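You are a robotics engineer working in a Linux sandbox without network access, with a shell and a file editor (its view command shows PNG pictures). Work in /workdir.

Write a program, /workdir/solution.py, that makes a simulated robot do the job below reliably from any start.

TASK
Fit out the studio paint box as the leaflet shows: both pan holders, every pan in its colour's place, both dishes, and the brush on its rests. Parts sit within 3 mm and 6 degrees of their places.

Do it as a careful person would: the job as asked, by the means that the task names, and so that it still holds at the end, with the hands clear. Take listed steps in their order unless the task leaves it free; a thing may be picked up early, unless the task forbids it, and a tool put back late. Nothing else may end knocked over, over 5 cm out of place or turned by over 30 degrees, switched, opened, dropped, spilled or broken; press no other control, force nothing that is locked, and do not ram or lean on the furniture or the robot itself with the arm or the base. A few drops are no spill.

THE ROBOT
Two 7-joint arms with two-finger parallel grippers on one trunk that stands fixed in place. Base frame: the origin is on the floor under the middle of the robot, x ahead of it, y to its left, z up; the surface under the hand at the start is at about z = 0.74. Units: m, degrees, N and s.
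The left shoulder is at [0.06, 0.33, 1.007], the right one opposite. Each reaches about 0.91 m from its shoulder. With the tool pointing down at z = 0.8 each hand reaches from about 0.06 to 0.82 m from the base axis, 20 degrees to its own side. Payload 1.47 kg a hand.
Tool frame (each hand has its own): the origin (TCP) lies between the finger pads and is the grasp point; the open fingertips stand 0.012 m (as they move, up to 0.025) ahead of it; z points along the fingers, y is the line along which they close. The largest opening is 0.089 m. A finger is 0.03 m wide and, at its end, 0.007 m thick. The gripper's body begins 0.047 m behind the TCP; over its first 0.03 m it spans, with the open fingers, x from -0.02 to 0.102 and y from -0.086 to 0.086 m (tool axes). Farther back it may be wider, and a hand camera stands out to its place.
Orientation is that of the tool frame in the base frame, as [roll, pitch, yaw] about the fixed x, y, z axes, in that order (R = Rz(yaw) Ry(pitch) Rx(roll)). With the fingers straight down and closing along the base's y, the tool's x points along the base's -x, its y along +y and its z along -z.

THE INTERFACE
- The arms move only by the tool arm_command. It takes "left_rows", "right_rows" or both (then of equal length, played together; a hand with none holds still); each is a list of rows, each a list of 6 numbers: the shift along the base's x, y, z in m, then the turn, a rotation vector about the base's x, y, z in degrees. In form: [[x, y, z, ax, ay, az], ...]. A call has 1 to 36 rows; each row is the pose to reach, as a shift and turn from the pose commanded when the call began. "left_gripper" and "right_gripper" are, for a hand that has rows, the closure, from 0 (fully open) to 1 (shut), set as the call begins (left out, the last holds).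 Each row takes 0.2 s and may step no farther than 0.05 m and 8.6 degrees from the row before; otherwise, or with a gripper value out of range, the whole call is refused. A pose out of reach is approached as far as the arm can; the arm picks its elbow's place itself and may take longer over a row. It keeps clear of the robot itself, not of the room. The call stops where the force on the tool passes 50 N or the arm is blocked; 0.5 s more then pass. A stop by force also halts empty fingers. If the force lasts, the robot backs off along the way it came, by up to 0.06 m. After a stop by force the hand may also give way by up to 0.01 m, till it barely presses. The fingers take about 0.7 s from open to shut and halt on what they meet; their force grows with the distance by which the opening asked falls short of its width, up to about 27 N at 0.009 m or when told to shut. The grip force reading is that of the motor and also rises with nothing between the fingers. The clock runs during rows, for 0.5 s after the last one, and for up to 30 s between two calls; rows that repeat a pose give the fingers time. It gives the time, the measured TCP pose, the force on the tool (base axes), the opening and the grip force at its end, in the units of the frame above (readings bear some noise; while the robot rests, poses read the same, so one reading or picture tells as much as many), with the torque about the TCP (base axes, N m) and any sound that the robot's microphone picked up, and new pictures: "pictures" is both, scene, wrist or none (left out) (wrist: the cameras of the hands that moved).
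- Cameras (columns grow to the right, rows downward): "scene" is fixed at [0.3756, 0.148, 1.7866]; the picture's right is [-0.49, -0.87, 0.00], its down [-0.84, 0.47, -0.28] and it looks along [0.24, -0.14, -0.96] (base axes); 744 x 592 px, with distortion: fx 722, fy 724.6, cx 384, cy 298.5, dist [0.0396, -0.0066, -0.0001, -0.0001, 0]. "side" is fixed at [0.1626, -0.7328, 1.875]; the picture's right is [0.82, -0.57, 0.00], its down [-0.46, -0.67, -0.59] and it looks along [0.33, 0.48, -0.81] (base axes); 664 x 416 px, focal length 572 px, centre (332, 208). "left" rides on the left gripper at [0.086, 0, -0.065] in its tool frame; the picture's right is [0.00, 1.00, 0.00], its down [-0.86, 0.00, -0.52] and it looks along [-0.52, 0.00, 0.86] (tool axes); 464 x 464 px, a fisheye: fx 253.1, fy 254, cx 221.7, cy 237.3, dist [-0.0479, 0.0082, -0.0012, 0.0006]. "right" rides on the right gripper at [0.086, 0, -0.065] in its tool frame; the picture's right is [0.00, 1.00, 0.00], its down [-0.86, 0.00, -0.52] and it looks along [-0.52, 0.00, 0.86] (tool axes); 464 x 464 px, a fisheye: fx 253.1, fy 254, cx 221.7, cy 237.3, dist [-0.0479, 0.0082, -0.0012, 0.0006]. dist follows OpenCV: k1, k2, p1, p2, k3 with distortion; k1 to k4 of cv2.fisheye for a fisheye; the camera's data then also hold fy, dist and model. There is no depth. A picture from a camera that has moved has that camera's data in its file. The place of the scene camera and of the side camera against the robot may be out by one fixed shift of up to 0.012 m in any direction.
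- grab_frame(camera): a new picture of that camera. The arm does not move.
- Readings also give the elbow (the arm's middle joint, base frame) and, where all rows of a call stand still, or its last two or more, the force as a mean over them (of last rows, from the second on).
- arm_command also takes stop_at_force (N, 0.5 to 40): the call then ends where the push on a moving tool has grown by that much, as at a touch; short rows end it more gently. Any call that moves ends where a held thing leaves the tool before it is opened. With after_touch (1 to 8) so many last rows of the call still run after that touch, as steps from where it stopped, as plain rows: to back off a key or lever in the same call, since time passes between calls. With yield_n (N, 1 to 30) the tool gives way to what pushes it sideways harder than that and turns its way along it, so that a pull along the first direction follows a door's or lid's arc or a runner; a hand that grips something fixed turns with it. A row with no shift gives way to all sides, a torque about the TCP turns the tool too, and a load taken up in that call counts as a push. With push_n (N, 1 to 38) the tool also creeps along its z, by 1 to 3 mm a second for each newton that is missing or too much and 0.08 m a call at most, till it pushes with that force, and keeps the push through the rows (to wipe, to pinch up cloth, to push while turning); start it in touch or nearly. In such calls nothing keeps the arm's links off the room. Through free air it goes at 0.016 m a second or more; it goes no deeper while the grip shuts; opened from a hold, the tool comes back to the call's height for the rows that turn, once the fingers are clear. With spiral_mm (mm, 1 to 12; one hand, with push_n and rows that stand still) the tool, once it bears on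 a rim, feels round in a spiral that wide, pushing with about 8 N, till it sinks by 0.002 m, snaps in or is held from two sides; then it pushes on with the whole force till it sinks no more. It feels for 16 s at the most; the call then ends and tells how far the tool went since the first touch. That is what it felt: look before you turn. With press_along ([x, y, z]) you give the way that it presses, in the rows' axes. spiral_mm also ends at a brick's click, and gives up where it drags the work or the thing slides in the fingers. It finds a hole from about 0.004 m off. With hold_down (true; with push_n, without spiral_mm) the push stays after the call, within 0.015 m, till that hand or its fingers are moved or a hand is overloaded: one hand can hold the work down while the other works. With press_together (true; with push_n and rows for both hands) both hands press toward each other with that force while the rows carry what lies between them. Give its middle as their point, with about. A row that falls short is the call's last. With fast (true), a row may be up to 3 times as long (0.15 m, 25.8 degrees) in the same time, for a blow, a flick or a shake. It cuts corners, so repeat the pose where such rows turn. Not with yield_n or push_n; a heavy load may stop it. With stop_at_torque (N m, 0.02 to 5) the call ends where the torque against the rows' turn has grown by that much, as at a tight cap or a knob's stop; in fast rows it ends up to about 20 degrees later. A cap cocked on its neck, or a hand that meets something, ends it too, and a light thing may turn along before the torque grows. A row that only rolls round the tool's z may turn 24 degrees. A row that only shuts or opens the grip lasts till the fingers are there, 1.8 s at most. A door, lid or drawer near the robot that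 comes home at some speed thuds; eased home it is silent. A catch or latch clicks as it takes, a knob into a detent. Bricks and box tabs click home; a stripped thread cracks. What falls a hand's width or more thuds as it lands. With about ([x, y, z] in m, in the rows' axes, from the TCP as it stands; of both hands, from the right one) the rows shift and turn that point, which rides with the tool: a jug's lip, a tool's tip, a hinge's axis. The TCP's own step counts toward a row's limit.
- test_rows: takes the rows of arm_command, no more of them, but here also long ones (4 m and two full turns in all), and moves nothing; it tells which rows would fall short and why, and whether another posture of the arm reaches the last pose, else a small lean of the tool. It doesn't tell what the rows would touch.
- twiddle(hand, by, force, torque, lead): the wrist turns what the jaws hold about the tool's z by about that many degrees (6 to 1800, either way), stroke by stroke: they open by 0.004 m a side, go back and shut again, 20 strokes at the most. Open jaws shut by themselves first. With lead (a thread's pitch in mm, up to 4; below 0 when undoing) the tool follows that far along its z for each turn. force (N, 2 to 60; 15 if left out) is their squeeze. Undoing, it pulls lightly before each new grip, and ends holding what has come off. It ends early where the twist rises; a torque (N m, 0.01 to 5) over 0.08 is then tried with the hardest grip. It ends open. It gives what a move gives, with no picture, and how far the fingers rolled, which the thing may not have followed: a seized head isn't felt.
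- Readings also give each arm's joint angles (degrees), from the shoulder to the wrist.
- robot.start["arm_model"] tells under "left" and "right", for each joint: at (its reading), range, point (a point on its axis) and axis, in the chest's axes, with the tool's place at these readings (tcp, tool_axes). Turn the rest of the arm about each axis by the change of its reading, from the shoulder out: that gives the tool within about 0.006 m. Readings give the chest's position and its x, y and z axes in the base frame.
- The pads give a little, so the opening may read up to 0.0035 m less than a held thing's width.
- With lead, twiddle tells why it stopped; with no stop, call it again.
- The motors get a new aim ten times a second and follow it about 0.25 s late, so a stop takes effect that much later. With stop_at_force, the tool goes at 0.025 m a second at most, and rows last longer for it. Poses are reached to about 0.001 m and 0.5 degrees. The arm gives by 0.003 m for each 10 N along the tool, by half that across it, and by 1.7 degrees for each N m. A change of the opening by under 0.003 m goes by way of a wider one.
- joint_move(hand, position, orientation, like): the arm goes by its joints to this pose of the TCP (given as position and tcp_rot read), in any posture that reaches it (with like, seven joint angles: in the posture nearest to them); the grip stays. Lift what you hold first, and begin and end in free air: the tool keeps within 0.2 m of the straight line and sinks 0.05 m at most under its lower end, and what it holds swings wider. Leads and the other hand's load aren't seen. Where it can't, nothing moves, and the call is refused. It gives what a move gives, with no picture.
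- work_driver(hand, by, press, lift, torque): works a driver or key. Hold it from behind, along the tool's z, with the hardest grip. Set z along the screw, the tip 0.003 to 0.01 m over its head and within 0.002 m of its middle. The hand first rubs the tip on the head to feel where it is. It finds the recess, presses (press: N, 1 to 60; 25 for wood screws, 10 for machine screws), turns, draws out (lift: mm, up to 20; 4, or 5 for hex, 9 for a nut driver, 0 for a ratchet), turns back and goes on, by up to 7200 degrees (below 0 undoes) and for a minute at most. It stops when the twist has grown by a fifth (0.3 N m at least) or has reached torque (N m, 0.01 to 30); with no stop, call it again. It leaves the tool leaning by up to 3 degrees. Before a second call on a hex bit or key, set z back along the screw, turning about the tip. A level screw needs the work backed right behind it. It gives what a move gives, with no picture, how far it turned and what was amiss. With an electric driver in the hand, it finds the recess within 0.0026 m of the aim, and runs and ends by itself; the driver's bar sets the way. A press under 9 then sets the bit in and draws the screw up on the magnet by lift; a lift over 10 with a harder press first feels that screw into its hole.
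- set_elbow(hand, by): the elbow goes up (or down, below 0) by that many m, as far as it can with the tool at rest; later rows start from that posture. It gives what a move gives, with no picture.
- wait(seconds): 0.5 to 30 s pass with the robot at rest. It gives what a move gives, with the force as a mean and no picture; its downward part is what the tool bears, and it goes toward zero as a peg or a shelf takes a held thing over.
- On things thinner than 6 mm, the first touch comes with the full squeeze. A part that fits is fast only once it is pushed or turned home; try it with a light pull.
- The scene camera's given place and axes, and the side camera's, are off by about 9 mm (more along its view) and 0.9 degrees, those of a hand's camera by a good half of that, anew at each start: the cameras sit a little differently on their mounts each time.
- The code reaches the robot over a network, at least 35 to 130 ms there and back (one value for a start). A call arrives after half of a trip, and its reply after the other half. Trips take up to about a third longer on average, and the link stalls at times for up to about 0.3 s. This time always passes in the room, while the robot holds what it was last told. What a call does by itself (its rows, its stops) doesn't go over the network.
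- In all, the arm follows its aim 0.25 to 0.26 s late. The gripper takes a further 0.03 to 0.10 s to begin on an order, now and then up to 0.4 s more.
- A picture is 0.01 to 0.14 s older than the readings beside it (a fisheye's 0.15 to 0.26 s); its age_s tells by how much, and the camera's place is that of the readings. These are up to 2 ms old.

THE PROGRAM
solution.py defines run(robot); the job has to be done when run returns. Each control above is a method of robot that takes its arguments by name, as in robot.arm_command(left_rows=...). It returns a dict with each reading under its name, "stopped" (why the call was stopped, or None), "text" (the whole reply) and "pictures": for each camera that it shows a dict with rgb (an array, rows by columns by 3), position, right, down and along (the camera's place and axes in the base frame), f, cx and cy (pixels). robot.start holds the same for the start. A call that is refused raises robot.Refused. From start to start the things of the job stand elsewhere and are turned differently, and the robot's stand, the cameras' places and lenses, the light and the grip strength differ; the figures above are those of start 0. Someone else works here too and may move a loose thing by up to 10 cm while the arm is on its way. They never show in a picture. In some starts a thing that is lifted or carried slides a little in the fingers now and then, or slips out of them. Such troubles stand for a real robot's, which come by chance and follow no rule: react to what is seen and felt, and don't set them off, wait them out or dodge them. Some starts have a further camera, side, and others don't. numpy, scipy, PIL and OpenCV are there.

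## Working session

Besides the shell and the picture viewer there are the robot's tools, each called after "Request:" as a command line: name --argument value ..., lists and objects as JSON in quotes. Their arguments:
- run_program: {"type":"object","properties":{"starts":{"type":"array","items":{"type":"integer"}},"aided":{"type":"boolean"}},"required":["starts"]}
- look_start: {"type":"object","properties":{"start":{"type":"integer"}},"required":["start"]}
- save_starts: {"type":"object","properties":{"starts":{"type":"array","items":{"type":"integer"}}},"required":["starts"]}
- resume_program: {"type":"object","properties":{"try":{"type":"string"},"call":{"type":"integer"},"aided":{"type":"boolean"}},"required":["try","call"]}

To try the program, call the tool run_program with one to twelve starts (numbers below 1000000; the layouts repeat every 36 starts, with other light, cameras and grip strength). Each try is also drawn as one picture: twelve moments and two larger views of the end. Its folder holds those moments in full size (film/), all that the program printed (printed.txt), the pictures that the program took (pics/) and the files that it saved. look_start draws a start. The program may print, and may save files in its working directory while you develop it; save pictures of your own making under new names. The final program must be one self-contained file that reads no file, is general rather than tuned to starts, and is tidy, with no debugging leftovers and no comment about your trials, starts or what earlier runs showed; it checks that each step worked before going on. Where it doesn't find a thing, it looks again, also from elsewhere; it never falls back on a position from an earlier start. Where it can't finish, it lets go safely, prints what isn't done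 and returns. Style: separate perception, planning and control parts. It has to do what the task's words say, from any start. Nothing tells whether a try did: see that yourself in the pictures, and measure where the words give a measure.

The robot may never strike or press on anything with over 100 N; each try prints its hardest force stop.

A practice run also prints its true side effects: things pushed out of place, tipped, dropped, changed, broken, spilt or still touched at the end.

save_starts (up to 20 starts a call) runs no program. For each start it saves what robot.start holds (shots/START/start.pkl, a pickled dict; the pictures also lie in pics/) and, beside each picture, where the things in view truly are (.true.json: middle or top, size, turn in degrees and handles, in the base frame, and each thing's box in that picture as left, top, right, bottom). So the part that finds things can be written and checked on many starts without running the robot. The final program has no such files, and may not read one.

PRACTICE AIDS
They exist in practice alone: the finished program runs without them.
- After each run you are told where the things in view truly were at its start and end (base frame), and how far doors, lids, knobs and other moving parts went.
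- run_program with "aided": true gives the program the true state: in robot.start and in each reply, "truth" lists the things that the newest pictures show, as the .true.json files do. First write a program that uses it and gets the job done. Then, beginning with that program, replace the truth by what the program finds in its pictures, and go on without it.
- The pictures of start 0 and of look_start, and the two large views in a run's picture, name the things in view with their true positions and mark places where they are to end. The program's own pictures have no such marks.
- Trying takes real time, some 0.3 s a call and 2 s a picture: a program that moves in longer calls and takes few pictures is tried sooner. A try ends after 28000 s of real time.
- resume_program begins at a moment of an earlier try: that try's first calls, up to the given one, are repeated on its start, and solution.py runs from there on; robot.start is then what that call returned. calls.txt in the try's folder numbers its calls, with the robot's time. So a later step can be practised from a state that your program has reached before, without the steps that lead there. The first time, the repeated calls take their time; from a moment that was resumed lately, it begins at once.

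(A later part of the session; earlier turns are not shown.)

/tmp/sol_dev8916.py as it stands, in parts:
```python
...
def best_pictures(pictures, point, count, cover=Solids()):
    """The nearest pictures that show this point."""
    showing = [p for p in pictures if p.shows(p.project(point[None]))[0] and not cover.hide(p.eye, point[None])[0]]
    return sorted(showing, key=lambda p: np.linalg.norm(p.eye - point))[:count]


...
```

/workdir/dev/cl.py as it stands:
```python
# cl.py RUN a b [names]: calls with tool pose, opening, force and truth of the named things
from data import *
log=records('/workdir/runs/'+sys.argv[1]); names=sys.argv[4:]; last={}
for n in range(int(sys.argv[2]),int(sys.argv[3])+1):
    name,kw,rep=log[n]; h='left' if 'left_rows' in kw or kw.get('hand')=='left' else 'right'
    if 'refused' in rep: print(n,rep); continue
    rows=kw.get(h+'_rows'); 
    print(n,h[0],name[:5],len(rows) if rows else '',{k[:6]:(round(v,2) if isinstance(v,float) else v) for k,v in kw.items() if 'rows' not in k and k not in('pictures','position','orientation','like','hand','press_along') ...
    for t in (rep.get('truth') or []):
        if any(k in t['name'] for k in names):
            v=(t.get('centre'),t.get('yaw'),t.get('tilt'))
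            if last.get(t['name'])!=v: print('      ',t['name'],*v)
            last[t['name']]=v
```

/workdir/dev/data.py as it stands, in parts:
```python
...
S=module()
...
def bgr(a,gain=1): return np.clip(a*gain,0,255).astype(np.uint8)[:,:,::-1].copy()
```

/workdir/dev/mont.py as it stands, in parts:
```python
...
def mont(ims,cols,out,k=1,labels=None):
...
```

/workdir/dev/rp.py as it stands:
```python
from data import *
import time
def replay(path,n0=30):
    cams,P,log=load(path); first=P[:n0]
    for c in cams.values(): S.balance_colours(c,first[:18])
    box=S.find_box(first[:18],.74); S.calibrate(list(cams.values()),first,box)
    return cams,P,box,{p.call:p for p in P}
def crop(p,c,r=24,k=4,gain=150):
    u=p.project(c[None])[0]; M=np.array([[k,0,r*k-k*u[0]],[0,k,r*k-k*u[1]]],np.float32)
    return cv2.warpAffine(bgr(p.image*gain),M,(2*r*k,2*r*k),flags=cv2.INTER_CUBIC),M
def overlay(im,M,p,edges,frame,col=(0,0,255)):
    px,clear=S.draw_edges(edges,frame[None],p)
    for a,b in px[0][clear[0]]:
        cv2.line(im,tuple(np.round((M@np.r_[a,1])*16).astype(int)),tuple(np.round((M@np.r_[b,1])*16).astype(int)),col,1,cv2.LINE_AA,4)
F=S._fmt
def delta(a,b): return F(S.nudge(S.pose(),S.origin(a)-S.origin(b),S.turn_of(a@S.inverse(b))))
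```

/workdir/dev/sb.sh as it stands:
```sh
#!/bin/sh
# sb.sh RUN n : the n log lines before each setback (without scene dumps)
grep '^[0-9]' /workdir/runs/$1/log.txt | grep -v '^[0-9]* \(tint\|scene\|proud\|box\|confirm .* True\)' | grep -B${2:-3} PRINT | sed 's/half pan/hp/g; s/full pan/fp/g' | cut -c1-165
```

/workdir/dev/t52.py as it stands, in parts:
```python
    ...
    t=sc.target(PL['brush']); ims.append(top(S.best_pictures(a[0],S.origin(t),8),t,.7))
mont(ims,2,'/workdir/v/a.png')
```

Request:
run_program --starts '[12,15,17,18,19,20,23,25,27,28]' --aided true

```text
start 12: the program ran to its end; ended at 771 s after 283 calls; force stops 0; side effects: none; picture: runs/018_start12/film.png
truly, at the start (base frame, m): studio paint box middle [0.479, -0.007, 0.755], turned 3.0 degrees; full pan holder middle [0.678, 0.262, 0.77], turned -90.0 degrees; yellow full pan middle [0.638, 0.041, 0.745], turned -115.0 degrees; orange full pan middle [0.561, 0.266, 0.754], turned 77.0 degrees; red full pan middle [0.397, 0.298, 0.745], turned 74.0 degrees; pink full pan middle [0.366, 0.187, 0.745], turned 39.0 degrees; purple full pan middle [0.724, -0.004, 0.745], turned -42.0 degrees; blue full pan middle [0.606, 0.411, 0.745], turned -48.0 degrees; green full pan middle [0.511, 0.437, 0.745], turned -40.0 degrees; half pan holder middle [0.74, 0.262, 0.77], turned -90.0 degrees; cream half pan middle [0.677, -0.09, 0.745], turned 96.0 degrees; gold half pan middle [0.572, -0.406, 0.745], turned -174.0 degrees; brown half pan middle [0.734, -0.368, 0.754], turned 10.0 degrees; green half pan middle [0.557, -0.298, 0.754], turned 167.0 degrees; teal half pan middle [0.487, -0.264, 0.745], turned 141.0 degrees; blue half pan middle [0.581, -0.201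, 0.754], turned 104.0 degrees
truly, at the end (base frame, m): studio paint box middle [0.479, -0.007, 0.755], turned 3.0 degrees; full pan holder middle [0.476, 0.049, 0.765], turned 3.0 degrees; yellow full pan middle [0.397, 0.045, 0.763], turned 3.0 degrees; orange full pan middle [0.424, 0.046, 0.763], turned -177.0 degrees; red full pan middle [0.45, 0.047, 0.763], turned 3.0 degrees; pink full pan middle [0.476, 0.049, 0.763], turned 3.0 degrees; purple full pan middle [0.503, 0.05, 0.763], turned 3.0 degrees; blue full pan middle [0.529, 0.051, 0.763], turned -177.0 degrees; green full pan middle [0.555, 0.053, 0.763], turned 3.0 degrees; half pan holder middle [0.479, -0.002, 0.765], turned 3.0 degrees; cream half pan middle [0.398, -0.006, 0.763], turned -177.0 degrees; gold half pan middle [0.421, -0.005, 0.763], turned -177.0 degrees; brown half pan middle [0.444, -0.004, 0.763], turned 3.0 degrees; green half pan middle [0.467, -0.003, 0.763], turned -177.0 degrees; teal half pan middle [0.49, -0.001, 0.763], turned -177.0 degrees; blue half pan middle [0.513, 0.0, 0.763], turned -177.0 degrees
Setback: the right hand stopped short (stopped in row 8 (right hand): the held thing left the tool; the commanded pose is now the measured one).
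The paint box is fitted out.
calls 284 real 1030s cpu 73s

start 15: the program ran to its end; ended at 1392 s after 497 calls; force stops 0; side effects: none; picture: runs/018_start15/film.png
truly, at the start (base frame, m): studio paint box middle [0.507, -0.03, 0.755], turned -179.0 degrees; full pan holder middle [0.678, 0.212, 0.77], turned -90.0 degrees; yellow full pan middle [0.371, 0.273, 0.745], turned 153.0 degrees; orange full pan middle [0.745, 0.05, 0.745], turned -24.0 degrees; red full pan middle [0.391, 0.179, 0.745], turned -140.0 degrees; pink full pan middle [0.783, 0.214, 0.745], turned -131.0 degrees; purple full pan middle [0.574, 0.298, 0.754], turned -21.0 degrees; blue full pan middle [0.868, 0.24, 0.745], turned -167.0 degrees; green full pan middle [0.465, 0.168, 0.745], turned -17.0 degrees; half pan holder middle [0.74, 0.212, 0.77], turned -90.0 degrees; cream half pan middle [0.581, -0.15, 0.745], turned 81.0 degrees; gold half pan middle [0.589, -0.462, 0.745], turned -53.0 degrees; brown half pan middle [0.638, -0.222, 0.754], turned 83.0 degrees; green half pan middle [0.71, -0.426, 0.754], turned -73.0 degrees; teal half pan middle [0.52, -0.322, 0.751], turned -51.0 degrees; blue half pan middle [0.658, 0.033, 0.745], turned -85.0 degrees
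truly, at the end (base frame, m): studio paint box middle [0.507, -0.03, 0.755], turned -179.0 degrees; full pan holder middle [0.507, -0.086, 0.765], turned 0.0 degrees; yellow full pan middle [0.587, -0.086, 0.763], turned -180.0 degrees; orange full pan middle [0.561, -0.085, 0.763], turned 0.0 degrees; red full pan middle [0.534, -0.085, 0.763], turned -180.0 degrees; pink full pan middle [0.508, -0.086, 0.763], turned -180.0 degrees; purple full pan middle [0.481, -0.086, 0.763], turned 0.0 degrees; blue full pan middle [0.455, -0.086, 0.763], turned -180.0 degrees; green full pan middle [0.429, -0.087, 0.763], turned 0.0 degrees; half pan holder middle [0.507, -0.035, 0.765], turned 1.0 degrees; cream half pan middle [0.588, -0.034, 0.763], turned 1.0 degrees; gold half pan middle [0.565, -0.034, 0.763], turned -179.0 degrees; brown half pan middle [0.542, -0.034, 0.763], turned -179.0 degrees; green half pan middle [0.519, -0.035, 0.763], turned 1.0 degrees; teal half pan middle [0.496, -0.035, 0.763], turned 0.0 degrees; blue half pan middle [0.472, -0.035, 0.763], turned 0.0 degrees
Setback: the fingers do not hold the half pan as they should.
Setback: the left hand stopped short (stopped in row 10 (left hand): the held thing left the tool; the commanded pose is now the measured one).
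Setback: no way was found to fill half pan 5.
Setback: no way was found to fill half pan 5.
The paint box is fitted out.
calls 498 real 1879s cpu 231s

start 17: the program ran to its end; ended at 1159 s after 413 calls; force stops 0; side effects: none; picture: runs/018_start17/film.png
truly, at the start (base frame, m): studio paint box middle [0.521, 0.034, 0.755], turned 17.0 degrees; full pan holder middle [0.678, 0.312, 0.77], turned -90.0 degrees; yellow full pan middle [0.673, 0.177, 0.745], turned 79.0 degrees; orange full pan middle [0.602, 0.348, 0.754], turned -68.0 degrees; red full pan middle [0.583, 0.508, 0.745], turned -144.0 degrees; pink full pan middle [0.52, 0.421, 0.752], turned -123.0 degrees; purple full pan middle [0.7, 0.013, 0.745], turned -30.0 degrees; blue full pan middle [0.739, 0.09, 0.745], turned 91.0 degrees; green full pan middle [0.739, 0.136, 0.745], turned -2.0 degrees; half pan holder middle [0.74, 0.312, 0.77], turned -90.0 degrees; cream half pan middle [0.761, -0.267, 0.751], turned -130.0 degrees; gold half pan middle [0.742, -0.05, 0.745], turned 164.0 degrees; brown half pan middle [0.686, 0.061, 0.745], turned -176.0 degrees; green half pan middle [0.54, -0.181, 0.754], turned -66.0 degrees; teal half pan middle [0.606, -0.382, 0.745], turned -58.0 degrees; blue half pan middle [0.646, -0.325, 0.754], turned 85.0 degrees
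truly, at the end (base frame, m): studio paint box middle [0.52, 0.034, 0.755], turned 17.0 degrees; full pan holder middle [0.504, 0.087, 0.765], turned 17.0 degrees; yellow full pan middle [0.429, 0.064, 0.763], turned -163.0 degrees; orange full pan middle [0.453, 0.072, 0.763], turned 17.0 degrees; red full pan middle [0.479, 0.08, 0.763], turned -163.0 degrees; pink full pan middle [0.504, 0.087, 0.763], turned -163.0 degrees; purple full pan middle [0.53, 0.095, 0.763], turned 16.0 degrees; blue full pan middle [0.555, 0.103, 0.763], turned 17.0 degrees; green full pan middle [0.58, 0.111, 0.763], turned 16.0 degrees; half pan holder middle [0.519, 0.039, 0.765], turned 17.0 degrees; cream half pan middle [0.441, 0.016, 0.763], turned 17.0 degrees; gold half pan middle [0.464, 0.022, 0.763], turned -163.0 degrees; brown half pan middle [0.486, 0.029, 0.763], turned -163.0 degrees; green half pan middle [0.508, 0.036, 0.763], turned 16.0 degrees; teal half pan middle [0.53, 0.043, 0.763], turned 17.0 degrees; blue half pan middle [0.552, 0.05, 0.763], turned -163.0 degrees
Setback: the left hand stopped short (stopped in row 12 (left hand): the held thing left the tool; the commanded pose is now the measured one).
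Setback: no way was found to fill half pan 1.
The paint box is fitted out.
calls 414 real 1451s cpu 159s

start 18: the program ran to its end; ended at 1065 s after 390 calls; force stops 0; side effects: none; picture: runs/018_start18/film.png
truly, at the start (base frame, m): studio paint box middle [0.496, -0.01, 0.755], turned 12.0 degrees; full pan holder middle [0.728, 0.262, 0.77], turned -90.0 degrees; yellow full pan middle [0.765, 0.09, 0.745], turned -13.0 degrees; orange full pan middle [0.678, 0.035, 0.745], turned -37.0 degrees; red full pan middle [0.685, 0.36, 0.754], turned -113.0 degrees; pink full pan middle [0.457, 0.244, 0.745], turned -127.0 degrees; purple full pan middle [0.634, 0.468, 0.745], turned 149.0 degrees; blue full pan middle [0.688, 0.129, 0.745], turned -129.0 degrees; green full pan middle [0.532, 0.193, 0.745], turned -148.0 degrees; half pan holder middle [0.79, 0.262, 0.77], turned -90.0 degrees; cream half pan middle [0.718, -0.328, 0.754], turned -40.0 degrees; gold half pan middle [0.633, -0.169, 0.754], turned -27.0 degrees; brown half pan middle [0.72, 0.032, 0.745], turned -172.0 degrees; green half pan middle [0.516, -0.152, 0.745], turned 54.0 degrees; teal half pan middle [0.681, -0.057, 0.745], turned 20.0 degrees; blue half pan middle [0.766, 0.018, 0.745], turned 49.0 degrees
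truly, at the end (base frame, m): studio paint box middle [0.495, -0.011, 0.755], turned 13.0 degrees; full pan holder middle [0.482, 0.044, 0.765], turned 13.0 degrees; yellow full pan middle [0.405, 0.026, 0.763], turned 13.0 degrees; orange full pan middle [0.43, 0.032, 0.763], turned 13.0 degrees; red full pan middle [0.457, 0.038, 0.763], turned -167.0 degrees; pink full pan middle [0.482, 0.044, 0.763], turned -168.0 degrees; purple full pan middle [0.508, 0.049, 0.763], turned -167.0 degrees; blue full pan middle [0.534, 0.055, 0.763], turned -168.0 degrees; green full pan middle [0.56, 0.061, 0.763], turned -168.0 degrees; half pan holder middle [0.494, -0.006, 0.765], turned -168.0 degrees; cream half pan middle [0.415, -0.023, 0.763], turned 13.0 degrees; gold half pan middle [0.438, -0.018, 0.763], turned 12.0 degrees; brown half pan middle [0.46, -0.013, 0.763], turned -168.0 degrees; green half pan middle [0.482, -0.008, 0.763], turned 12.0 degrees; teal half pan middle [0.505, -0.003, 0.763], turned 13.0 degrees; blue half pan middle [0.528, 0.002, 0.763], turned 13.0 degrees
Setback: the left hand stopped short (stopped in row 13 (left hand): the held thing left the tool; the commanded pose is now the measured one).
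Setback: the left hand stopped short (stopped in row 12 (left hand): the held thing left the tool; the commanded pose is now the measured one).
Setback: the half pan is not where it was seen.
The paint box is fitted out.
calls 391 real 1355s cpu 137s

start 19: the program ran to its end; ended at 839 s after 293 calls; force stops 0; side effects: none; picture: runs/018_start19/film.png
truly, at the start (base frame, m): studio paint box middle [0.554, 0.105, 0.755], turned -91.0 degrees; full pan holder middle [0.678, 0.362, 0.77], turned -90.0 degrees; yellow full pan middle [0.801, 0.431, 0.745], turned -115.0 degrees; orange full pan middle [0.442, 0.559, 0.745], turned -57.0 degrees; red full pan middle [0.458, 0.314, 0.745], turned -95.0 degrees; pink full pan middle [0.645, 0.322, 0.754], turned 88.0 degrees; purple full pan middle [0.741, 0.477, 0.754], turned -61.0 degrees; blue full pan middle [0.492, 0.262, 0.745], turned 1.0 degrees; green full pan middle [0.738, 0.199, 0.745], turned -146.0 degrees; half pan holder middle [0.74, 0.362, 0.77], turned -90.0 degrees; cream half pan middle [0.669, -0.145, 0.754], turned 121.0 degrees; gold half pan middle [0.745, -0.069, 0.754], turned -130.0 degrees; brown half pan middle [0.772, -0.233, 0.745], turned -18.0 degrees; green half pan middle [0.391, -0.124, 0.745], turned 136.0 degrees; teal half pan middle [0.6, -0.208, 0.754], turned 98.0 degrees; blue half pan middle [0.698, -0.064, 0.754], turned -116.0 degrees
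truly, at the end (base frame, m): studio paint box middle [0.553, 0.105, 0.755], turned -91.0 degrees; full pan holder middle [0.609, 0.105, 0.765], turned -91.0 degrees; yellow full pan middle [0.61, 0.184, 0.763], turned 89.0 degrees; orange full pan middle [0.609, 0.158, 0.763], turned 90.0 degrees; red full pan middle [0.609, 0.132, 0.763], turned -90.0 degrees; pink full pan middle [0.645, 0.322, 0.754], turned 88.0 degrees; purple full pan middle [0.741, 0.477, 0.754], turned -61.0 degrees; blue full pan middle [0.492, 0.262, 0.745], turned 1.0 degrees; green full pan middle [0.738, 0.199, 0.745], turned -146.0 degrees; half pan holder middle [0.558, 0.105, 0.765], turned -91.0 degrees; cream half pan middle [0.669, -0.145, 0.754], turned 121.0 degrees; gold half pan middle [0.745, -0.069, 0.754], turned -130.0 degrees; brown half pan middle [0.772, -0.233, 0.745], turned -18.0 degrees; green half pan middle [0.391, -0.124, 0.745], turned 136.0 degrees; teal half pan middle [0.6, -0.208, 0.754], turned 98.0 degrees; blue half pan middle [0.698, -0.064, 0.754], turned -116.0 degrees
Setback: the hand met something on its way down to the full pan.
Setback: the hand met something on its way down to the full pan.
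Setback: the hand met something on its way down to the full pan.
Setback: the hand met something on its way down to the full pan.
Setback: the hand met something on its way down to the full pan.
Setback: the hand met something on its way down to the full pan.
Not done: full pan 4, full pan 5, full pan 6, full pan 7, half pan 1, half pan 2, half pan 3, half pan 4, half pan 5, half pan 6, half pan 7, half pan 8, dish 1, dish 2, brush.
calls 294 real 1116s cpu 151s

start 20: the program ran to its end; ended at 1071 s after 380 calls; force stops 0; side effects: none; picture: runs/018_start20/film.png
truly, at the start (base frame, m): studio paint box middle [0.57, 0.1, 0.755], turned -90.0 degrees; full pan holder middle [0.678, 0.362, 0.77], turned -90.0 degrees; yellow full pan middle [0.442, 0.061, 0.745], turned 121.0 degrees; orange full pan middle [0.369, 0.463, 0.745], turned 143.0 degrees; red full pan middle [0.711, 0.172, 0.745], turned 176.0 degrees; pink full pan middle [0.499, 0.522, 0.745], turned 118.0 degrees; purple full pan middle [0.526, 0.286, 0.754], turned 44.0 degrees; blue full pan middle [0.628, 0.352, 0.754], turned -22.0 degrees; green full pan middle [0.716, 0.244, 0.752], turned -1.0 degrees; half pan holder middle [0.74, 0.362, 0.77], turned -90.0 degrees; cream half pan middle [0.855, -0.207, 0.745], turned -103.0 degrees; gold half pan middle [0.69, 0.037, 0.745], turned -32.0 degrees; brown half pan middle [0.534, -0.08, 0.754], turned -65.0 degrees; green half pan middle [0.673, -0.136, 0.754], turned -171.0 degrees; teal half pan middle [0.582, -0.147, 0.754], turned 58.0 degrees; blue half pan middle [0.748, 0.04, 0.745], turned 24.0 degrees
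truly, at the end (base frame, m): studio paint box middle [0.567, 0.1, 0.755], turned -90.0 degrees; full pan holder middle [0.623, 0.1, 0.765], turned -90.0 degrees; yellow full pan middle [0.624, 0.179, 0.763], turned -90.0 degrees; orange full pan middle [0.623, 0.153, 0.763], turned 90.0 degrees; red full pan middle [0.623, 0.126, 0.763], turned -90.0 degrees; pink full pan middle [0.623, 0.099, 0.763], turned 90.0 degrees; purple full pan middle [0.623, 0.073, 0.763], turned -90.0 degrees; blue full pan middle [0.623, 0.047, 0.763], turned -90.0 degrees; green full pan middle [0.622, 0.02, 0.763], turned -90.0 degrees; half pan holder middle [0.571, 0.1, 0.765], turned -90.0 degrees; cream half pan middle [0.572, 0.18, 0.763], turned 90.0 degrees; gold half pan middle [0.572, 0.158, 0.763], turned 90.0 degrees; brown half pan middle [0.571, 0.135, 0.763], turned 90.0 degrees; green half pan middle [0.571, 0.111, 0.763], turned -90.0 degrees; teal half pan middle [0.571, 0.088, 0.763], turned 90.0 degrees; blue half pan middle [0.572, 0.065, 0.763], turned -90.0 degrees
Setback: the fingers do not hold the half pan as they should.
The paint box is fitted out.
calls 381 real 1318s cpu 90s

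start 23: the program ran to its end; ended at 1103 s after 407 calls; force stops 0; side effects: none; picture: runs/018_start23/film.png
truly, at the start (base frame, m): studio paint box middle [0.435, -0.063, 0.755], turned -173.0 degrees; full pan holder middle [0.681, 0.176, 0.77], turned -87.0 degrees; yellow full pan middle [0.728, 0.023, 0.745], turned 173.0 degrees; orange full pan middle [0.534, 0.222, 0.754], turned -45.0 degrees; red full pan middle [0.701, -0.208, 0.745], turned -47.0 degrees; pink full pan middle [0.43, 0.109, 0.745], turned 49.0 degrees; purple full pan middle [0.64, 0.114, 0.754], turned 28.0 degrees; blue full pan middle [0.694, 0.31, 0.745], turned -70.0 degrees; green full pan middle [0.416, 0.278, 0.745], turned -83.0 degrees; half pan holder middle [0.743, 0.179, 0.77], turned -87.0 degrees; cream half pan middle [0.377, -0.306, 0.745], turned 76.0 degrees; gold half pan middle [0.744, -0.139, 0.745], turned -96.0 degrees; brown half pan middle [0.416, -0.273, 0.745], turned 131.0 degrees; green half pan middle [0.505, -0.492, 0.745], turned -34.0 degrees; teal half pan middle [0.682, -0.346, 0.754], turned -75.0 degrees; blue half pan middle [0.667, -0.072, 0.745], turned -82.0 degrees
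truly, at the end (base frame, m): studio paint box middle [0.437, -0.063, 0.755], turned -173.0 degrees; full pan holder middle [0.444, -0.118, 0.765], turned 7.0 degrees; yellow full pan middle [0.523, -0.108, 0.763], turned -173.0 degrees; orange full pan middle [0.497, -0.111, 0.763], turned 7.0 degrees; red full pan middle [0.471, -0.114, 0.763], turned 7.0 degrees; pink full pan middle [0.444, -0.118, 0.763], turned 8.0 degrees; purple full pan middle [0.418, -0.121, 0.763], turned 7.0 degrees; blue full pan middle [0.392, -0.124, 0.763], turned 8.0 degrees; green full pan middle [0.366, -0.128, 0.763], turned 7.0 degrees; half pan holder middle [0.438, -0.068, 0.765], turned 7.0 degrees; cream half pan middle [0.518, -0.058, 0.763], turned -173.0 degrees; gold half pan middle [0.495, -0.061, 0.763], turned 7.0 degrees; brown half pan middle [0.472, -0.063, 0.763], turned -173.0 degrees; green half pan middle [0.45, -0.066, 0.763], turned -173.0 degrees; teal half pan middle [0.427, -0.069, 0.763], turned 7.0 degrees; blue half pan middle [0.404, -0.072, 0.763], turned 7.0 degrees
Setback: the left hand stopped short (stopped in row 5 (left hand): the held thing left the tool; the commanded pose is now the measured one).
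Setback: the left hand stopped short (stopped in row 9 (left hand): the held thing left the tool; the commanded pose is now the measured one).
Setback: the full pan is not where it was seen.
Setback: the left hand stopped short (stopped in row 12 (left hand): the held thing left the tool; the commanded pose is now the measured one).
The paint box is fitted out.
calls 408 real 1426s cpu 113s

start 25: the program ran to its end; ended at 858 s after 319 calls; force stops 0; side effects: none; picture: runs/018_start25/film.png
truly, at the start (base frame, m): studio paint box middle [0.516, 0.001, 0.755], turned 9.0 degrees; full pan holder middle [0.678, 0.262, 0.77], turned -90.0 degrees; yellow full pan middle [0.405, 0.171, 0.745], turned -148.0 degrees; orange full pan middle [0.699, 0.031, 0.745], turned 123.0 degrees; red full pan middle [0.647, 0.439, 0.745], turned -149.0 degrees; pink full pan middle [0.452, 0.184, 0.745], turned -151.0 degrees; purple full pan middle [0.353, 0.245, 0.745], turned -7.0 degrees; blue full pan middle [0.599, 0.472, 0.745], turned 167.0 degrees; green full pan middle [0.571, 0.337, 0.754], turned -139.0 degrees; half pan holder middle [0.74, 0.262, 0.77], turned -90.0 degrees; cream half pan middle [0.549, -0.307, 0.754], turned 25.0 degrees; gold half pan middle [0.724, -0.063, 0.745], turned -163.0 degrees; brown half pan middle [0.427, -0.204, 0.745], turned 174.0 degrees; green half pan middle [0.6, -0.365, 0.754], turned -122.0 degrees; teal half pan middle [0.66, -0.15, 0.754], turned -138.0 degrees; blue half pan middle [0.722, 0.093, 0.745], turned 133.0 degrees
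truly, at the end (base frame, m): studio paint box middle [0.516, 0.001, 0.755], turned 9.0 degrees; full pan holder middle [0.508, 0.057, 0.765], turned 9.0 degrees; yellow full pan middle [0.43, 0.045, 0.763], turned -172.0 degrees; orange full pan middle [0.456, 0.049, 0.763], turned -172.0 degrees; red full pan middle [0.482, 0.054, 0.763], turned -171.0 degrees; pink full pan middle [0.508, 0.057, 0.763], turned -171.0 degrees; purple full pan middle [0.534, 0.061, 0.763], turned 9.0 degrees; blue full pan middle [0.561, 0.065, 0.763], turned -171.0 degrees; green full pan middle [0.587, 0.069, 0.763], turned -171.0 degrees; half pan holder middle [0.516, 0.006, 0.765], turned 8.0 degrees; cream half pan middle [0.436, -0.006, 0.763], turned 8.0 degrees; gold half pan middle [0.459, -0.003, 0.763], turned -172.0 degrees; brown half pan middle [0.482, 0.001, 0.763], turned -171.0 degrees; green half pan middle [0.505, 0.004, 0.763], turned -171.0 degrees; teal half pan middle [0.528, 0.007, 0.763], turned -172.0 degrees; blue half pan middle [0.55, 0.011, 0.763], turned -172.0 degrees
Setback: the fingers do not hold the full pan as they should.
The paint box is fitted out.
calls 320 real 1093s cpu 81s

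start 27: the program ran to its end; ended at 747 s after 287 calls; force stops 0; side effects: none; picture: runs/018_start27/film.png
truly, at the start (base frame, m): studio paint box middle [0.546, -0.013, 0.755], turned 4.0 degrees; full pan holder middle [0.678, 0.262, 0.77], turned -90.0 degrees; yellow full pan middle [0.836, 0.309, 0.745], turned 5.0 degrees; orange full pan middle [0.622, 0.265, 0.754], turned -150.0 degrees; red full pan middle [0.559, 0.264, 0.754], turned 137.0 degrees; pink full pan middle [0.45, 0.147, 0.745], turned -103.0 degrees; purple full pan middle [0.468, 0.364, 0.745], turned -73.0 degrees; blue full pan middle [0.427, 0.444, 0.745], turned -64.0 degrees; green full pan middle [0.601, 0.356, 0.754], turned -60.0 degrees; half pan holder middle [0.74, 0.262, 0.77], turned -90.0 degrees; cream half pan middle [0.721, -0.187, 0.754], turned -53.0 degrees; gold half pan middle [0.462, -0.211, 0.745], turned -119.0 degrees; brown half pan middle [0.39, -0.336, 0.745], turned -66.0 degrees; green half pan middle [0.559, -0.218, 0.754], turned -168.0 degrees; teal half pan middle [0.641, -0.336, 0.754], turned -168.0 degrees; blue half pan middle [0.624, -0.292, 0.754], turned 167.0 degrees
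truly, at the end (base frame, m): studio paint box middle [0.545, -0.014, 0.755], turned 4.0 degrees; full pan holder middle [0.541, 0.042, 0.765], turned 4.0 degrees; yellow full pan middle [0.462, 0.036, 0.763], turned 4.0 degrees; orange full pan middle [0.488, 0.038, 0.763], turned -176.0 degrees; red full pan middle [0.514, 0.04, 0.763], turned -176.0 degrees; pink full pan middle [0.541, 0.042, 0.763], turned 4.0 degrees; purple full pan middle [0.567, 0.044, 0.763], turned 4.0 degrees; blue full pan middle [0.594, 0.046, 0.763], turned 4.0 degrees; green full pan middle [0.62, 0.048, 0.763], turned 4.0 degrees; half pan holder middle [0.545, -0.009, 0.765], turned 4.0 degrees; cream half pan middle [0.465, -0.015, 0.763], turned 4.0 degrees; gold half pan middle [0.488, -0.013, 0.763], turned -176.0 degrees; brown half pan middle [0.511, -0.011, 0.763], turned 4.0 degrees; green half pan middle [0.534, -0.009, 0.763], turned -176.0 degrees; teal half pan middle [0.557, -0.008, 0.763], turned -176.0 degrees; blue half pan middle [0.58, -0.006, 0.763], turned -176.0 degrees
Setback: the left hand stopped short (stopped in row 13 (left hand): the held thing left the tool; the commanded pose is now the measured one).
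The paint box is fitted out.
calls 288 real 1015s cpu 75s

start 28: the program ran to its end; ended at 998 s after 362 calls; force stops 0; side effects: none; picture: runs/018_start28/film.png
truly, at the start (base frame, m): studio paint box middle [0.53, -0.034, 0.755], turned 7.0 degrees; full pan holder middle [0.678, 0.262, 0.77], turned -90.0 degrees; yellow full pan middle [0.703, 0.114, 0.745], turned -75.0 degrees; orange full pan middle [0.655, 0.392, 0.745], turned 86.0 degrees; red full pan middle [0.842, 0.267, 0.745], turned -109.0 degrees; pink full pan middle [0.549, 0.281, 0.754], turned 91.0 degrees; purple full pan middle [0.598, 0.166, 0.754], turned 163.0 degrees; blue full pan middle [0.548, 0.435, 0.745], turned -16.0 degrees; green full pan middle [0.615, 0.323, 0.754], turned 74.0 degrees; half pan holder middle [0.74, 0.262, 0.77], turned -90.0 degrees; cream half pan middle [0.584, -0.212, 0.754], turned 137.0 degrees; gold half pan middle [0.699, 0.02, 0.745], turned 86.0 degrees; brown half pan middle [0.434, -0.232, 0.745], turned -23.0 degrees; green half pan middle [0.741, -0.179, 0.754], turned -165.0 degrees; teal half pan middle [0.807, -0.321, 0.745], turned -178.0 degrees; blue half pan middle [0.538, -0.209, 0.754], turned 1.0 degrees
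truly, at the end (base frame, m): studio paint box middle [0.531, -0.033, 0.755], turned 7.0 degrees; full pan holder middle [0.525, 0.022, 0.765], turned 7.0 degrees; yellow full pan middle [0.447, 0.012, 0.763], turned 7.0 degrees; orange full pan middle [0.473, 0.016, 0.763], turned 7.0 degrees; red full pan middle [0.499, 0.019, 0.763], turned 7.0 degrees; pink full pan middle [0.525, 0.022, 0.763], turned -174.0 degrees; purple full pan middle [0.551, 0.025, 0.763], turned -173.0 degrees; blue full pan middle [0.578, 0.028, 0.763], turned 7.0 degrees; green full pan middle [0.604, 0.031, 0.763], turned -173.0 degrees; half pan holder middle [0.531, -0.028, 0.765], turned 7.0 degrees; cream half pan middle [0.451, -0.037, 0.763], turned -174.0 degrees; gold half pan middle [0.474, -0.035, 0.763], turned 7.0 degrees; brown half pan middle [0.497, -0.032, 0.763], turned 7.0 degrees; green half pan middle [0.52, -0.029, 0.763], turned -174.0 degrees; teal half pan middle [0.543, -0.026, 0.763], turned -173.0 degrees; blue half pan middle [0.566, -0.024, 0.763], turned 7.0 degrees
Setback: the left arm has no free route.
Setback: the left arm has no free route.
Setback: the fingers do not hold the full pan as they should.
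The paint box is fitted out.
calls 363 real 1351s cpu 122s
```

```bash
cd /workdir; (for s in 19 15 28 25 12; do python dev/snap.py 018_start$s v/src_018; done > /tmp/s1.txt 2>&1 &) ; (for s in 17 20 18 23 27; do python dev/snap.py 018_start$s v/src_018; done > /tmp/s2.txt 2>&1 &); cd dev; sh sb.sh 018_start19 3 | head -30; awk '/^[0-9]/{p=($1==85)} p' ../runs/018_start19/log.txt | grep "^   " | cut -c1-100
```

```text
121 track fp holder [0.3 -0.5 0.0|0.0 0.0 -0.0] 0.82
121 carry left <fp 645.4,322.3,752.9 y87 l0 q0.87> -> fp 4 w30/44 lean0 cost0.11 tip[-3.  0.  0.]
122 track fp [-0.3 0.3 0.0|0.0 0.0 1.1] 0.80
123 PRINT Setback: the hand met something on its way down to the fp.
--
144 paint 0.11 0.97
144 carry left <fp 645.3,322.3,752.9 y87 l0 q0.89> -> fp 4 w30/44 lean0 cost0.11 tip[-3.  0.  0.]
146 track fp [-0.2 0.8 0.0|0.0 0.0 1.0] 0.76
147 PRINT Setback: the hand met something on its way down to the fp.
--
168 paint 0.70 0.98
168 carry left <fp 645.3,322.5,752.9 y89 l0 q0.85> -> fp 4 w30/44 lean0 cost0.11 tip[-3.  0.  0.]
170 track fp [-0.7 0.3 0.0|0.0 0.0 0.0] 0.82
171 PRINT Setback: the hand met something on its way down to the fp.
--
192 paint 0.37 0.95
192 carry left <fp 645.6,322.2,752.9 y88 l0 q0.90> -> fp 4 w30/44 lean0 cost0.11 tip[-3.  0.  0.]
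194 track fp [-0.5 0.9 0.0|0.0 0.0 0.3] 0.77
195 PRINT Setback: the hand met something on its way down to the fp.
--
216 paint 0.32 1.05
216 carry left <fp 645.5,322.3,752.9 y87 l0 q0.89> -> fp 4 w30/44 lean0 cost0.11 tip[-3.  0.  0.]
218 track fp [-0.5 0.5 0.0|0.0 0.0 1.7] 0.80
219 PRINT Setback: the hand met something on its way down to the fp.
--
240 paint 0.74 0.98
240 carry left <fp 645.4,322.4,752.9 y87 l0 q0.86> -> fp 4 w30/44 lean0 cost0.11 tip[-3.  0.  0.]
242 track fp [-0.6 0.6 0.0|0.0 0.0 1.9] 0.78
243 PRINT Setback: the hand met something on its way down to the fp.
--
```

```bash
cd /workdir/dev; python cl.py 018_start19 122 124 pink | cut -c1-220; python cl.py 018_start19 146 147 pink | cut -c1-220;  grep -A26 "^8[0-9] scene" ../runs/018_start19/log.txt | grep -v "half pan [0-9]" | cut -c1-100; cat > t45.py <<'E'
from rp import *
cams,P,box,C=replay('/workdir/runs/018_start19')
c=np.array([.6453,.3223,.753])
ims=[bgr(C[122].image*150)]+[crop(p,c,r=77,k=3,gain=170)[0] for p in S.best_pictures([p for p in P if 124<p.call<145],c,2)]
mont(ims,3,'/workdir/v/a.png')
E
python t45.py
```

```text
122 l arm_c 7 {'left_g': 0.51} [646.6 319.5 820.5|123.5 -130.4 -0.1] w44.1 [-0.3, -0.8, 0.8] 
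       pink full pan [0.645, 0.322, 0.754] 88.0 0
123 l arm_c 6 {'stop_a': 3.0} [645.5 320.5 782.4|124.9 -129.5 0.6] w44.1 [-0.4, -0.6, 0.8] stopped in row 6 (left hand): the force on the tool changed by as much
124 l arm_c 4 {} [645.2 320.4 825.6|124.9 -129.5 0.3] w44.1 [0.3, 0.1, 0.5] 
146 l arm_c 18 {'left_g': 0.51} [645.8 318.7 820.7|123.9 -130.5 -0.1] w43.9 [-0.2, -0.8, 0.0] 
       pink full pan [0.645, 0.322, 0.754] 88.0 0
147 l arm_c 6 {'stop_a': 3.0} [645.9 320.2 782.6|-124.4 130.0 -0.1] w43.9 [0.0, -0.1, 0.2] stopped in row 6 (left hand): the force on the tool changed by as much
84 scene 
   brush <brush 732.0,-162.3,760.5 y-90 l0 q0.86>
   dish 1 <dish 722.2,96.8,749.8 y-7 l0 q0.64>
   dish 2 <dish 454.2,-79.0,749.6 y1 l0 q0.60>
   full pan 6 <full pan 492.5,261.8,743.9 y2 l0 q0.92>
   full pan 4 <full pan 645.4,322.3,752.9 y87 l0 q0.87>
   full pan 7 <full pan 738.4,198.9,743.9 y34 l0 q0.84>
   full pan 3 <full pan 458.2,314.1,743.9 y83 l0 q0.84>
   full pan 1 <full pan 801.6,431.9,743.9 y65 l0 q0.82>
   full pan 5 <full pan 740.0,475.5,752.9 y119 l0 q0.81>
   full pan 2 <full pan 442.2,558.4,743.9 y124 l0 q0.64>
   - <cradle 732.0,-162.3,749.5 y-90 l0 q1.00>
   - <strip 777.6,688.2,749.1 y90 l32 q0.44>
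   - <strip 694.6,687.3,750.9 y90 l32 q0.44>
   - <mat 640.6,-162.2,743.4 y0 l0 q0.85>
   - <mat 640.1,362.7,743.4 y0 l0 q0.88>
   - <box 553.6,105.2,756.9 y-91 l0 q0.95>
   - <leaflet 779.0,94.8,738.9 y-91 l0 q0.96>
   missing [] clutter 70
```

View /workdir/v/a.png

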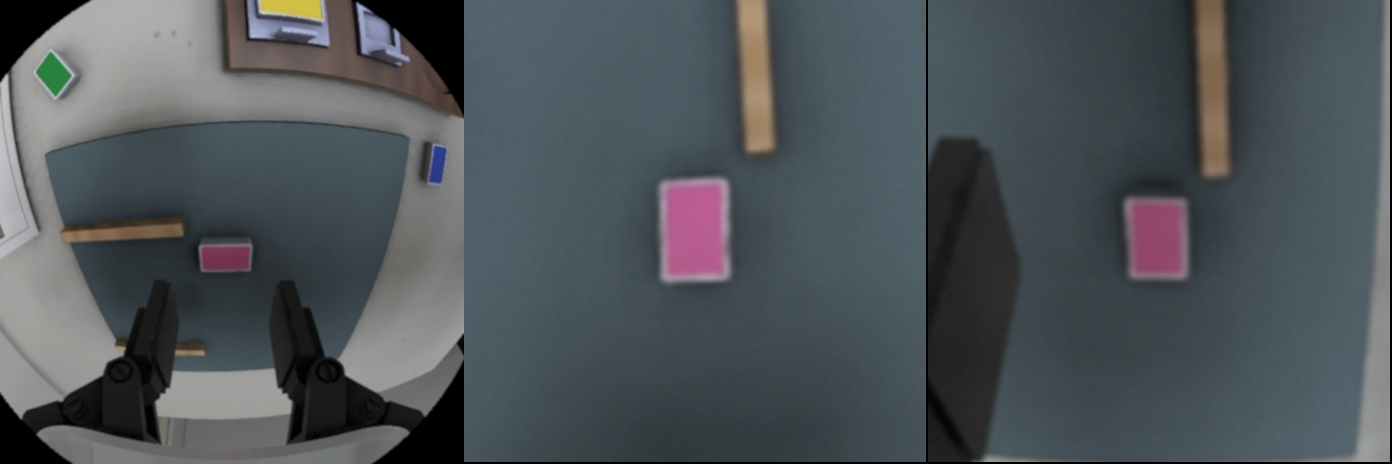

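```bash
cd /workdir/dev; for s in 15 17; do echo "== $s"; sh sb.sh 018_start$s 5 | grep -v paint | head -n -4 ; done
```

```text
== 15
223 insert [-0.2 0.2 -0.1|-0.1 0.0 -0.1]
225 track hp holder [0.0 -0.3 0.0|0.0 0.0 0.1] 0.78
225 carry left <hp 657.4,32.7,744.3 y95 l0 q0.87> -> hp 6 w19/33 lean0 cost0.12 tip[-0.  0.  0.]
227 track hp [0.1 0.6 0.0|0.0 0.0 0.7] 0.94
229 held [-0.4 0.0 0.3|0.0 -0.0 0.0] 0.10
229 PRINT Setback: the fingers do not hold the hp as they should.
--
251 carry left <hp 724.4,78.3,744.3 y97 l0 q0.83> -> hp 6 w19/33 lean6 cost0.45 tip[-3.   0.   1.5]
253 track hp [0.1 0.7 0.0|0.0 0.0 -0.3] 0.87
255 held [1.4 -0.0 -0.8|0.0 -0.1 -0.0] 19.10
256 PRINT Setback: the left hand stopped short (stopped in row 10 (left hand): the held thing left the tool; the commanded pose is now the measured one).
--
324 track hp [-0.8 0.3 0.0|0.0 0.0 -1.1] 0.97
326 held [-0.1 0.0 0.8|0.0 -0.2 -0.0] 19.20
327 track hp holder [-0.2 -0.2 0.0|0.0 0.0 -0.1] 0.77
329 insert [-0.1 0.3 0.0|-0.1 -0.1 -0.0]
331 track hp holder [0.0 -0.2 0.0|0.0 0.0 -0.0] 0.83
331 PRINT Setback: no way was found to fill hp 5.
--
379 PRINT Setback: no way was found to fill hp 5.
--
475 track brush [0.1 0.3 0.0|0.0 0.0 0.0] 0.83
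== 17
91 insert [-0.1 -0.1 -0.1|0.1 0.0 -0.2]
93 track fp holder [0.0 -0.2 0.0|0.0 0.0 0.1] 0.95
93 carry left <fp 602.0,348.1,753.4 y112 l0 q0.90> -> fp 2 w30/44 lean0 cost0.11 tip[-3.  0.  0.]
94 track fp [-0.5 -0.0 0.0|0.0 0.0 -1.1] 0.86
96 held [-0.2 0.0 -0.5|0.0 0.0 -0.0] 29.90
97 PRINT Setback: the left hand stopped short (stopped in row 12 (left hand): the held thing left the tool; the commanded pose is now the measured one).
--
278 track hp [-0.1 0.0 0.0|0.0 0.0 0.1] 0.95
280 held [-1.3 -0.0 0.7|0.0 -0.0 -0.0] 18.70
281 track hp holder [-0.9 -0.1 0.0|0.0 0.0 -0.2] 0.76
283 insert [0.6 -0.1 0.3|0.1 -0.3 0.2]
285 track hp holder [0.9 0.1 0.0|0.0 0.0 0.1] 0.80
285 PRINT Setback: no way was found to fill hp 1.
--
389 track brush [0.1 0.5 0.0|0.0 0.0 0.1] 0.78
```

```bash
cd /workdir/dev; for s in 20 25 28; do echo "== $s"; sh sb.sh 018_start$s 5 | grep -v paint | head -n -6 ; done
```

```text
== 20
298 again <hp 370.5,-0.7,743.6 y90 l0 q0.85> <hp 370.7,-0.9,745.1 y91 l0 q0.88>
298 carry left <hp 370.7,-0.9,745.1 y91 l0 q0.88> -> hp 8 w19/33 lean0 cost0.55 tip[-3.  0.  0.]
300 track hp [0.2 0.8 0.0|0.0 0.0 -0.5] 0.83
302 held [-0.7 0.0 -1.5|-0.0 -0.1 0.0] 19.20
303 PRINT Setback: the fingers do not hold the hp as they should.
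== 25
101 insert [-0.1 -0.2 -0.9|-0.0 0.0 0.0]
103 track fp holder [-0.2 0.2 0.0|0.0 0.0 0.1] 0.87
103 carry left <fp 647.1,439.6,743.9 y31 l0 q0.95> -> fp 3 w30/44 lean0 cost0.11 tip[-3. -0.  0.]
104 track fp [-0.7 -1.4 0.0|0.0 0.0 0.8] 1.01
106 held [-0.7 0.0 -0.8|0.0 -0.2 -0.0] 0.00
106 PRINT Setback: the fingers do not hold the fp as they should.
== 28
95 held [0.1 0.0 -0.3|0.0 0.2 0.0] 30.00
96 track fp holder [-0.2 0.1 0.0|0.0 0.0 0.0] 0.96
98 insert [-0.3 -0.4 -0.3|-0.1 0.0 -0.1]
100 track fp holder [-0.3 -0.0 0.0|0.0 0.0 -0.1] 0.85
100 carry left <fp 842.7,267.6,744.0 y71 l0 q0.78> -> aside[340.0 0.0 748.9|15.0 0.9 6.8] w19/33 lean18 cost2.03 tip[12.  -0.   4.5]
100 PRINT Setback: the left arm has no free route.
--
122 carry left <fp 842.8,267.7,744.0 y72 l0 q0.72> -> aside[340.0 0.0 748.9|15.0 0.9 6.7] w19/33 lean18 cost2.04 tip[12.  -0.   4.5]
124 track fp [-1.0 -0.4 0.0|0.0 0.0 -0.5] 1.00
126 held [-0.9 0.0 -0.2|0.0 0.2 -0.0] 19.20
126 PRINT Setback: the left arm has no free route.
--
149 carry left <fp 843.0,266.6,744.0 y68 l0 q0.78> -> aside[340.0 0.0 748.9|15.0 0.9 6.8] w19/33 lean18 cost1.64 tip[ 6. -0.  3.]
151 track fp [-0.8 -0.9 0.0|0.0 0.0 2.2] 0.95
153 held [0.9 0.0 0.0|0.0 -0.0 -0.0] 0.00
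153 PRINT Setback: the fingers do not hold the fp as they should.
```

```bash
cd /workdir; for r in runs/017_* runs/018_*; do echo -n "${r#runs/} "; grep "<strip" $r/log.txt | sed 's/ *- <strip //; s/>//' | awk '{split($1,a,","); printf "%d,%d,%d %s %s|", a[1],a[2],a[3],$3,$4; if (NR>=4) exit}' ; echo " n=$(grep -c '<strip' $r/log.txt) scenes=$(grep -c ' scene' $r/log.txt)"; done; cat /tmp/s1.txt /tmp/s2.txt | grep ^018
```

```text
017_start1 712,252,754 l0 q0.83|711,372,754 l0 q0.82|711,252,754 l0 q0.83|711,372,754 l0 q0.82| n=8 scenes=6
017_start10 710,102,753 l0 q0.86|712,222,753 l0 q0.82|711,102,753 l0 q0.86|712,222,754 l0 q0.84| n=4 scenes=4
017_start11 760,272,753 l0 q0.85|761,152,753 l0 q0.85|760,272,753 l0 q0.85|761,152,753 l0 q0.85| n=8 scenes=5
017_start2 711,102,753 l0 q0.87|712,222,754 l0 q0.85|711,102,753 l0 q0.87|712,222,754 l0 q0.85| n=20 scenes=12
017_start22 710,321,753 l0 q0.85|711,202,753 l0 q0.85|711,322,753 l0 q0.85|712,202,753 l0 q0.84| n=4 scenes=5
017_start24 711,102,753 l0 q0.87|711,222,753 l0 q0.85| n=2 scenes=2
017_start29 711,272,753 l0 q0.83|711,152,753 l0 q0.84| n=2 scenes=2
017_start34 761,101,753 l0 q0.84|761,222,754 l0 q0.81|760,102,753 l0 q0.85|761,222,753 l0 q0.81| n=6 scenes=5
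017_start6 711,322,753 l0 q0.86|711,202,754 l0 q0.84| n=2 scenes=3
017_start7 760,252,753 l0 q0.83|760,372,753 l0 q0.84|761,252,753 l0 q0.83|760,372,753 l0 q0.83| n=4 scenes=3
018_start12 710,322,754 l0 q0.83|711,202,754 l0 q0.82|711,322,754 l0 q0.83|710,202,753 l0 q0.82| n=4 scenes=3
018_start15 711,272,754 l0 q0.82|711,152,753 l0 q0.83|711,272,753 l0 q0.81|710,152,753 l0 q0.83| n=10 scenes=6
018_start17 711,252,753 l0 q0.81|708,372,754 l0 q0.80|711,252,754 l0 q0.82|709,371,754 l0 q0.82| n=6 scenes=4
018_start18 760,322,754 l0 q0.87|760,202,753 l0 q0.85|760,322,754 l0 q0.86|760,202,754 l0 q0.85| n=6 scenes=5
018_start19 777,688,749 l32 q0.44|694,687,750 l32 q0.44|776,685,752 l34 q0.44|682,692,743 l32 q0.46| n=16 scenes=9
018_start20 609,692,743 l30 q0.42|705,691,744 l35 q0.42|516,692,744 l28 q0.53|607,692,743 l30 q0.41| n=4 scenes=3
018_start23 717,117,753 l0 q0.83|711,237,753 l0 q0.79|716,117,753 l0 q0.83|710,237,753 l0 q0.79| n=8 scenes=6
018_start25 710,322,753 l0 q0.84|710,201,753 l0 q0.83|710,322,753 l0 q0.84|711,202,753 l0 q0.84| n=4 scenes=3
018_start27 711,322,753 l0 q0.87|711,202,754 l0 q0.86| n=2 scenes=3
018_start28 710,322,753 l0 q0.83|710,202,753 l0 q0.83|710,322,754 l0 q0.83|711,202,753 l0 q0.82| n=8 scenes=5
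```

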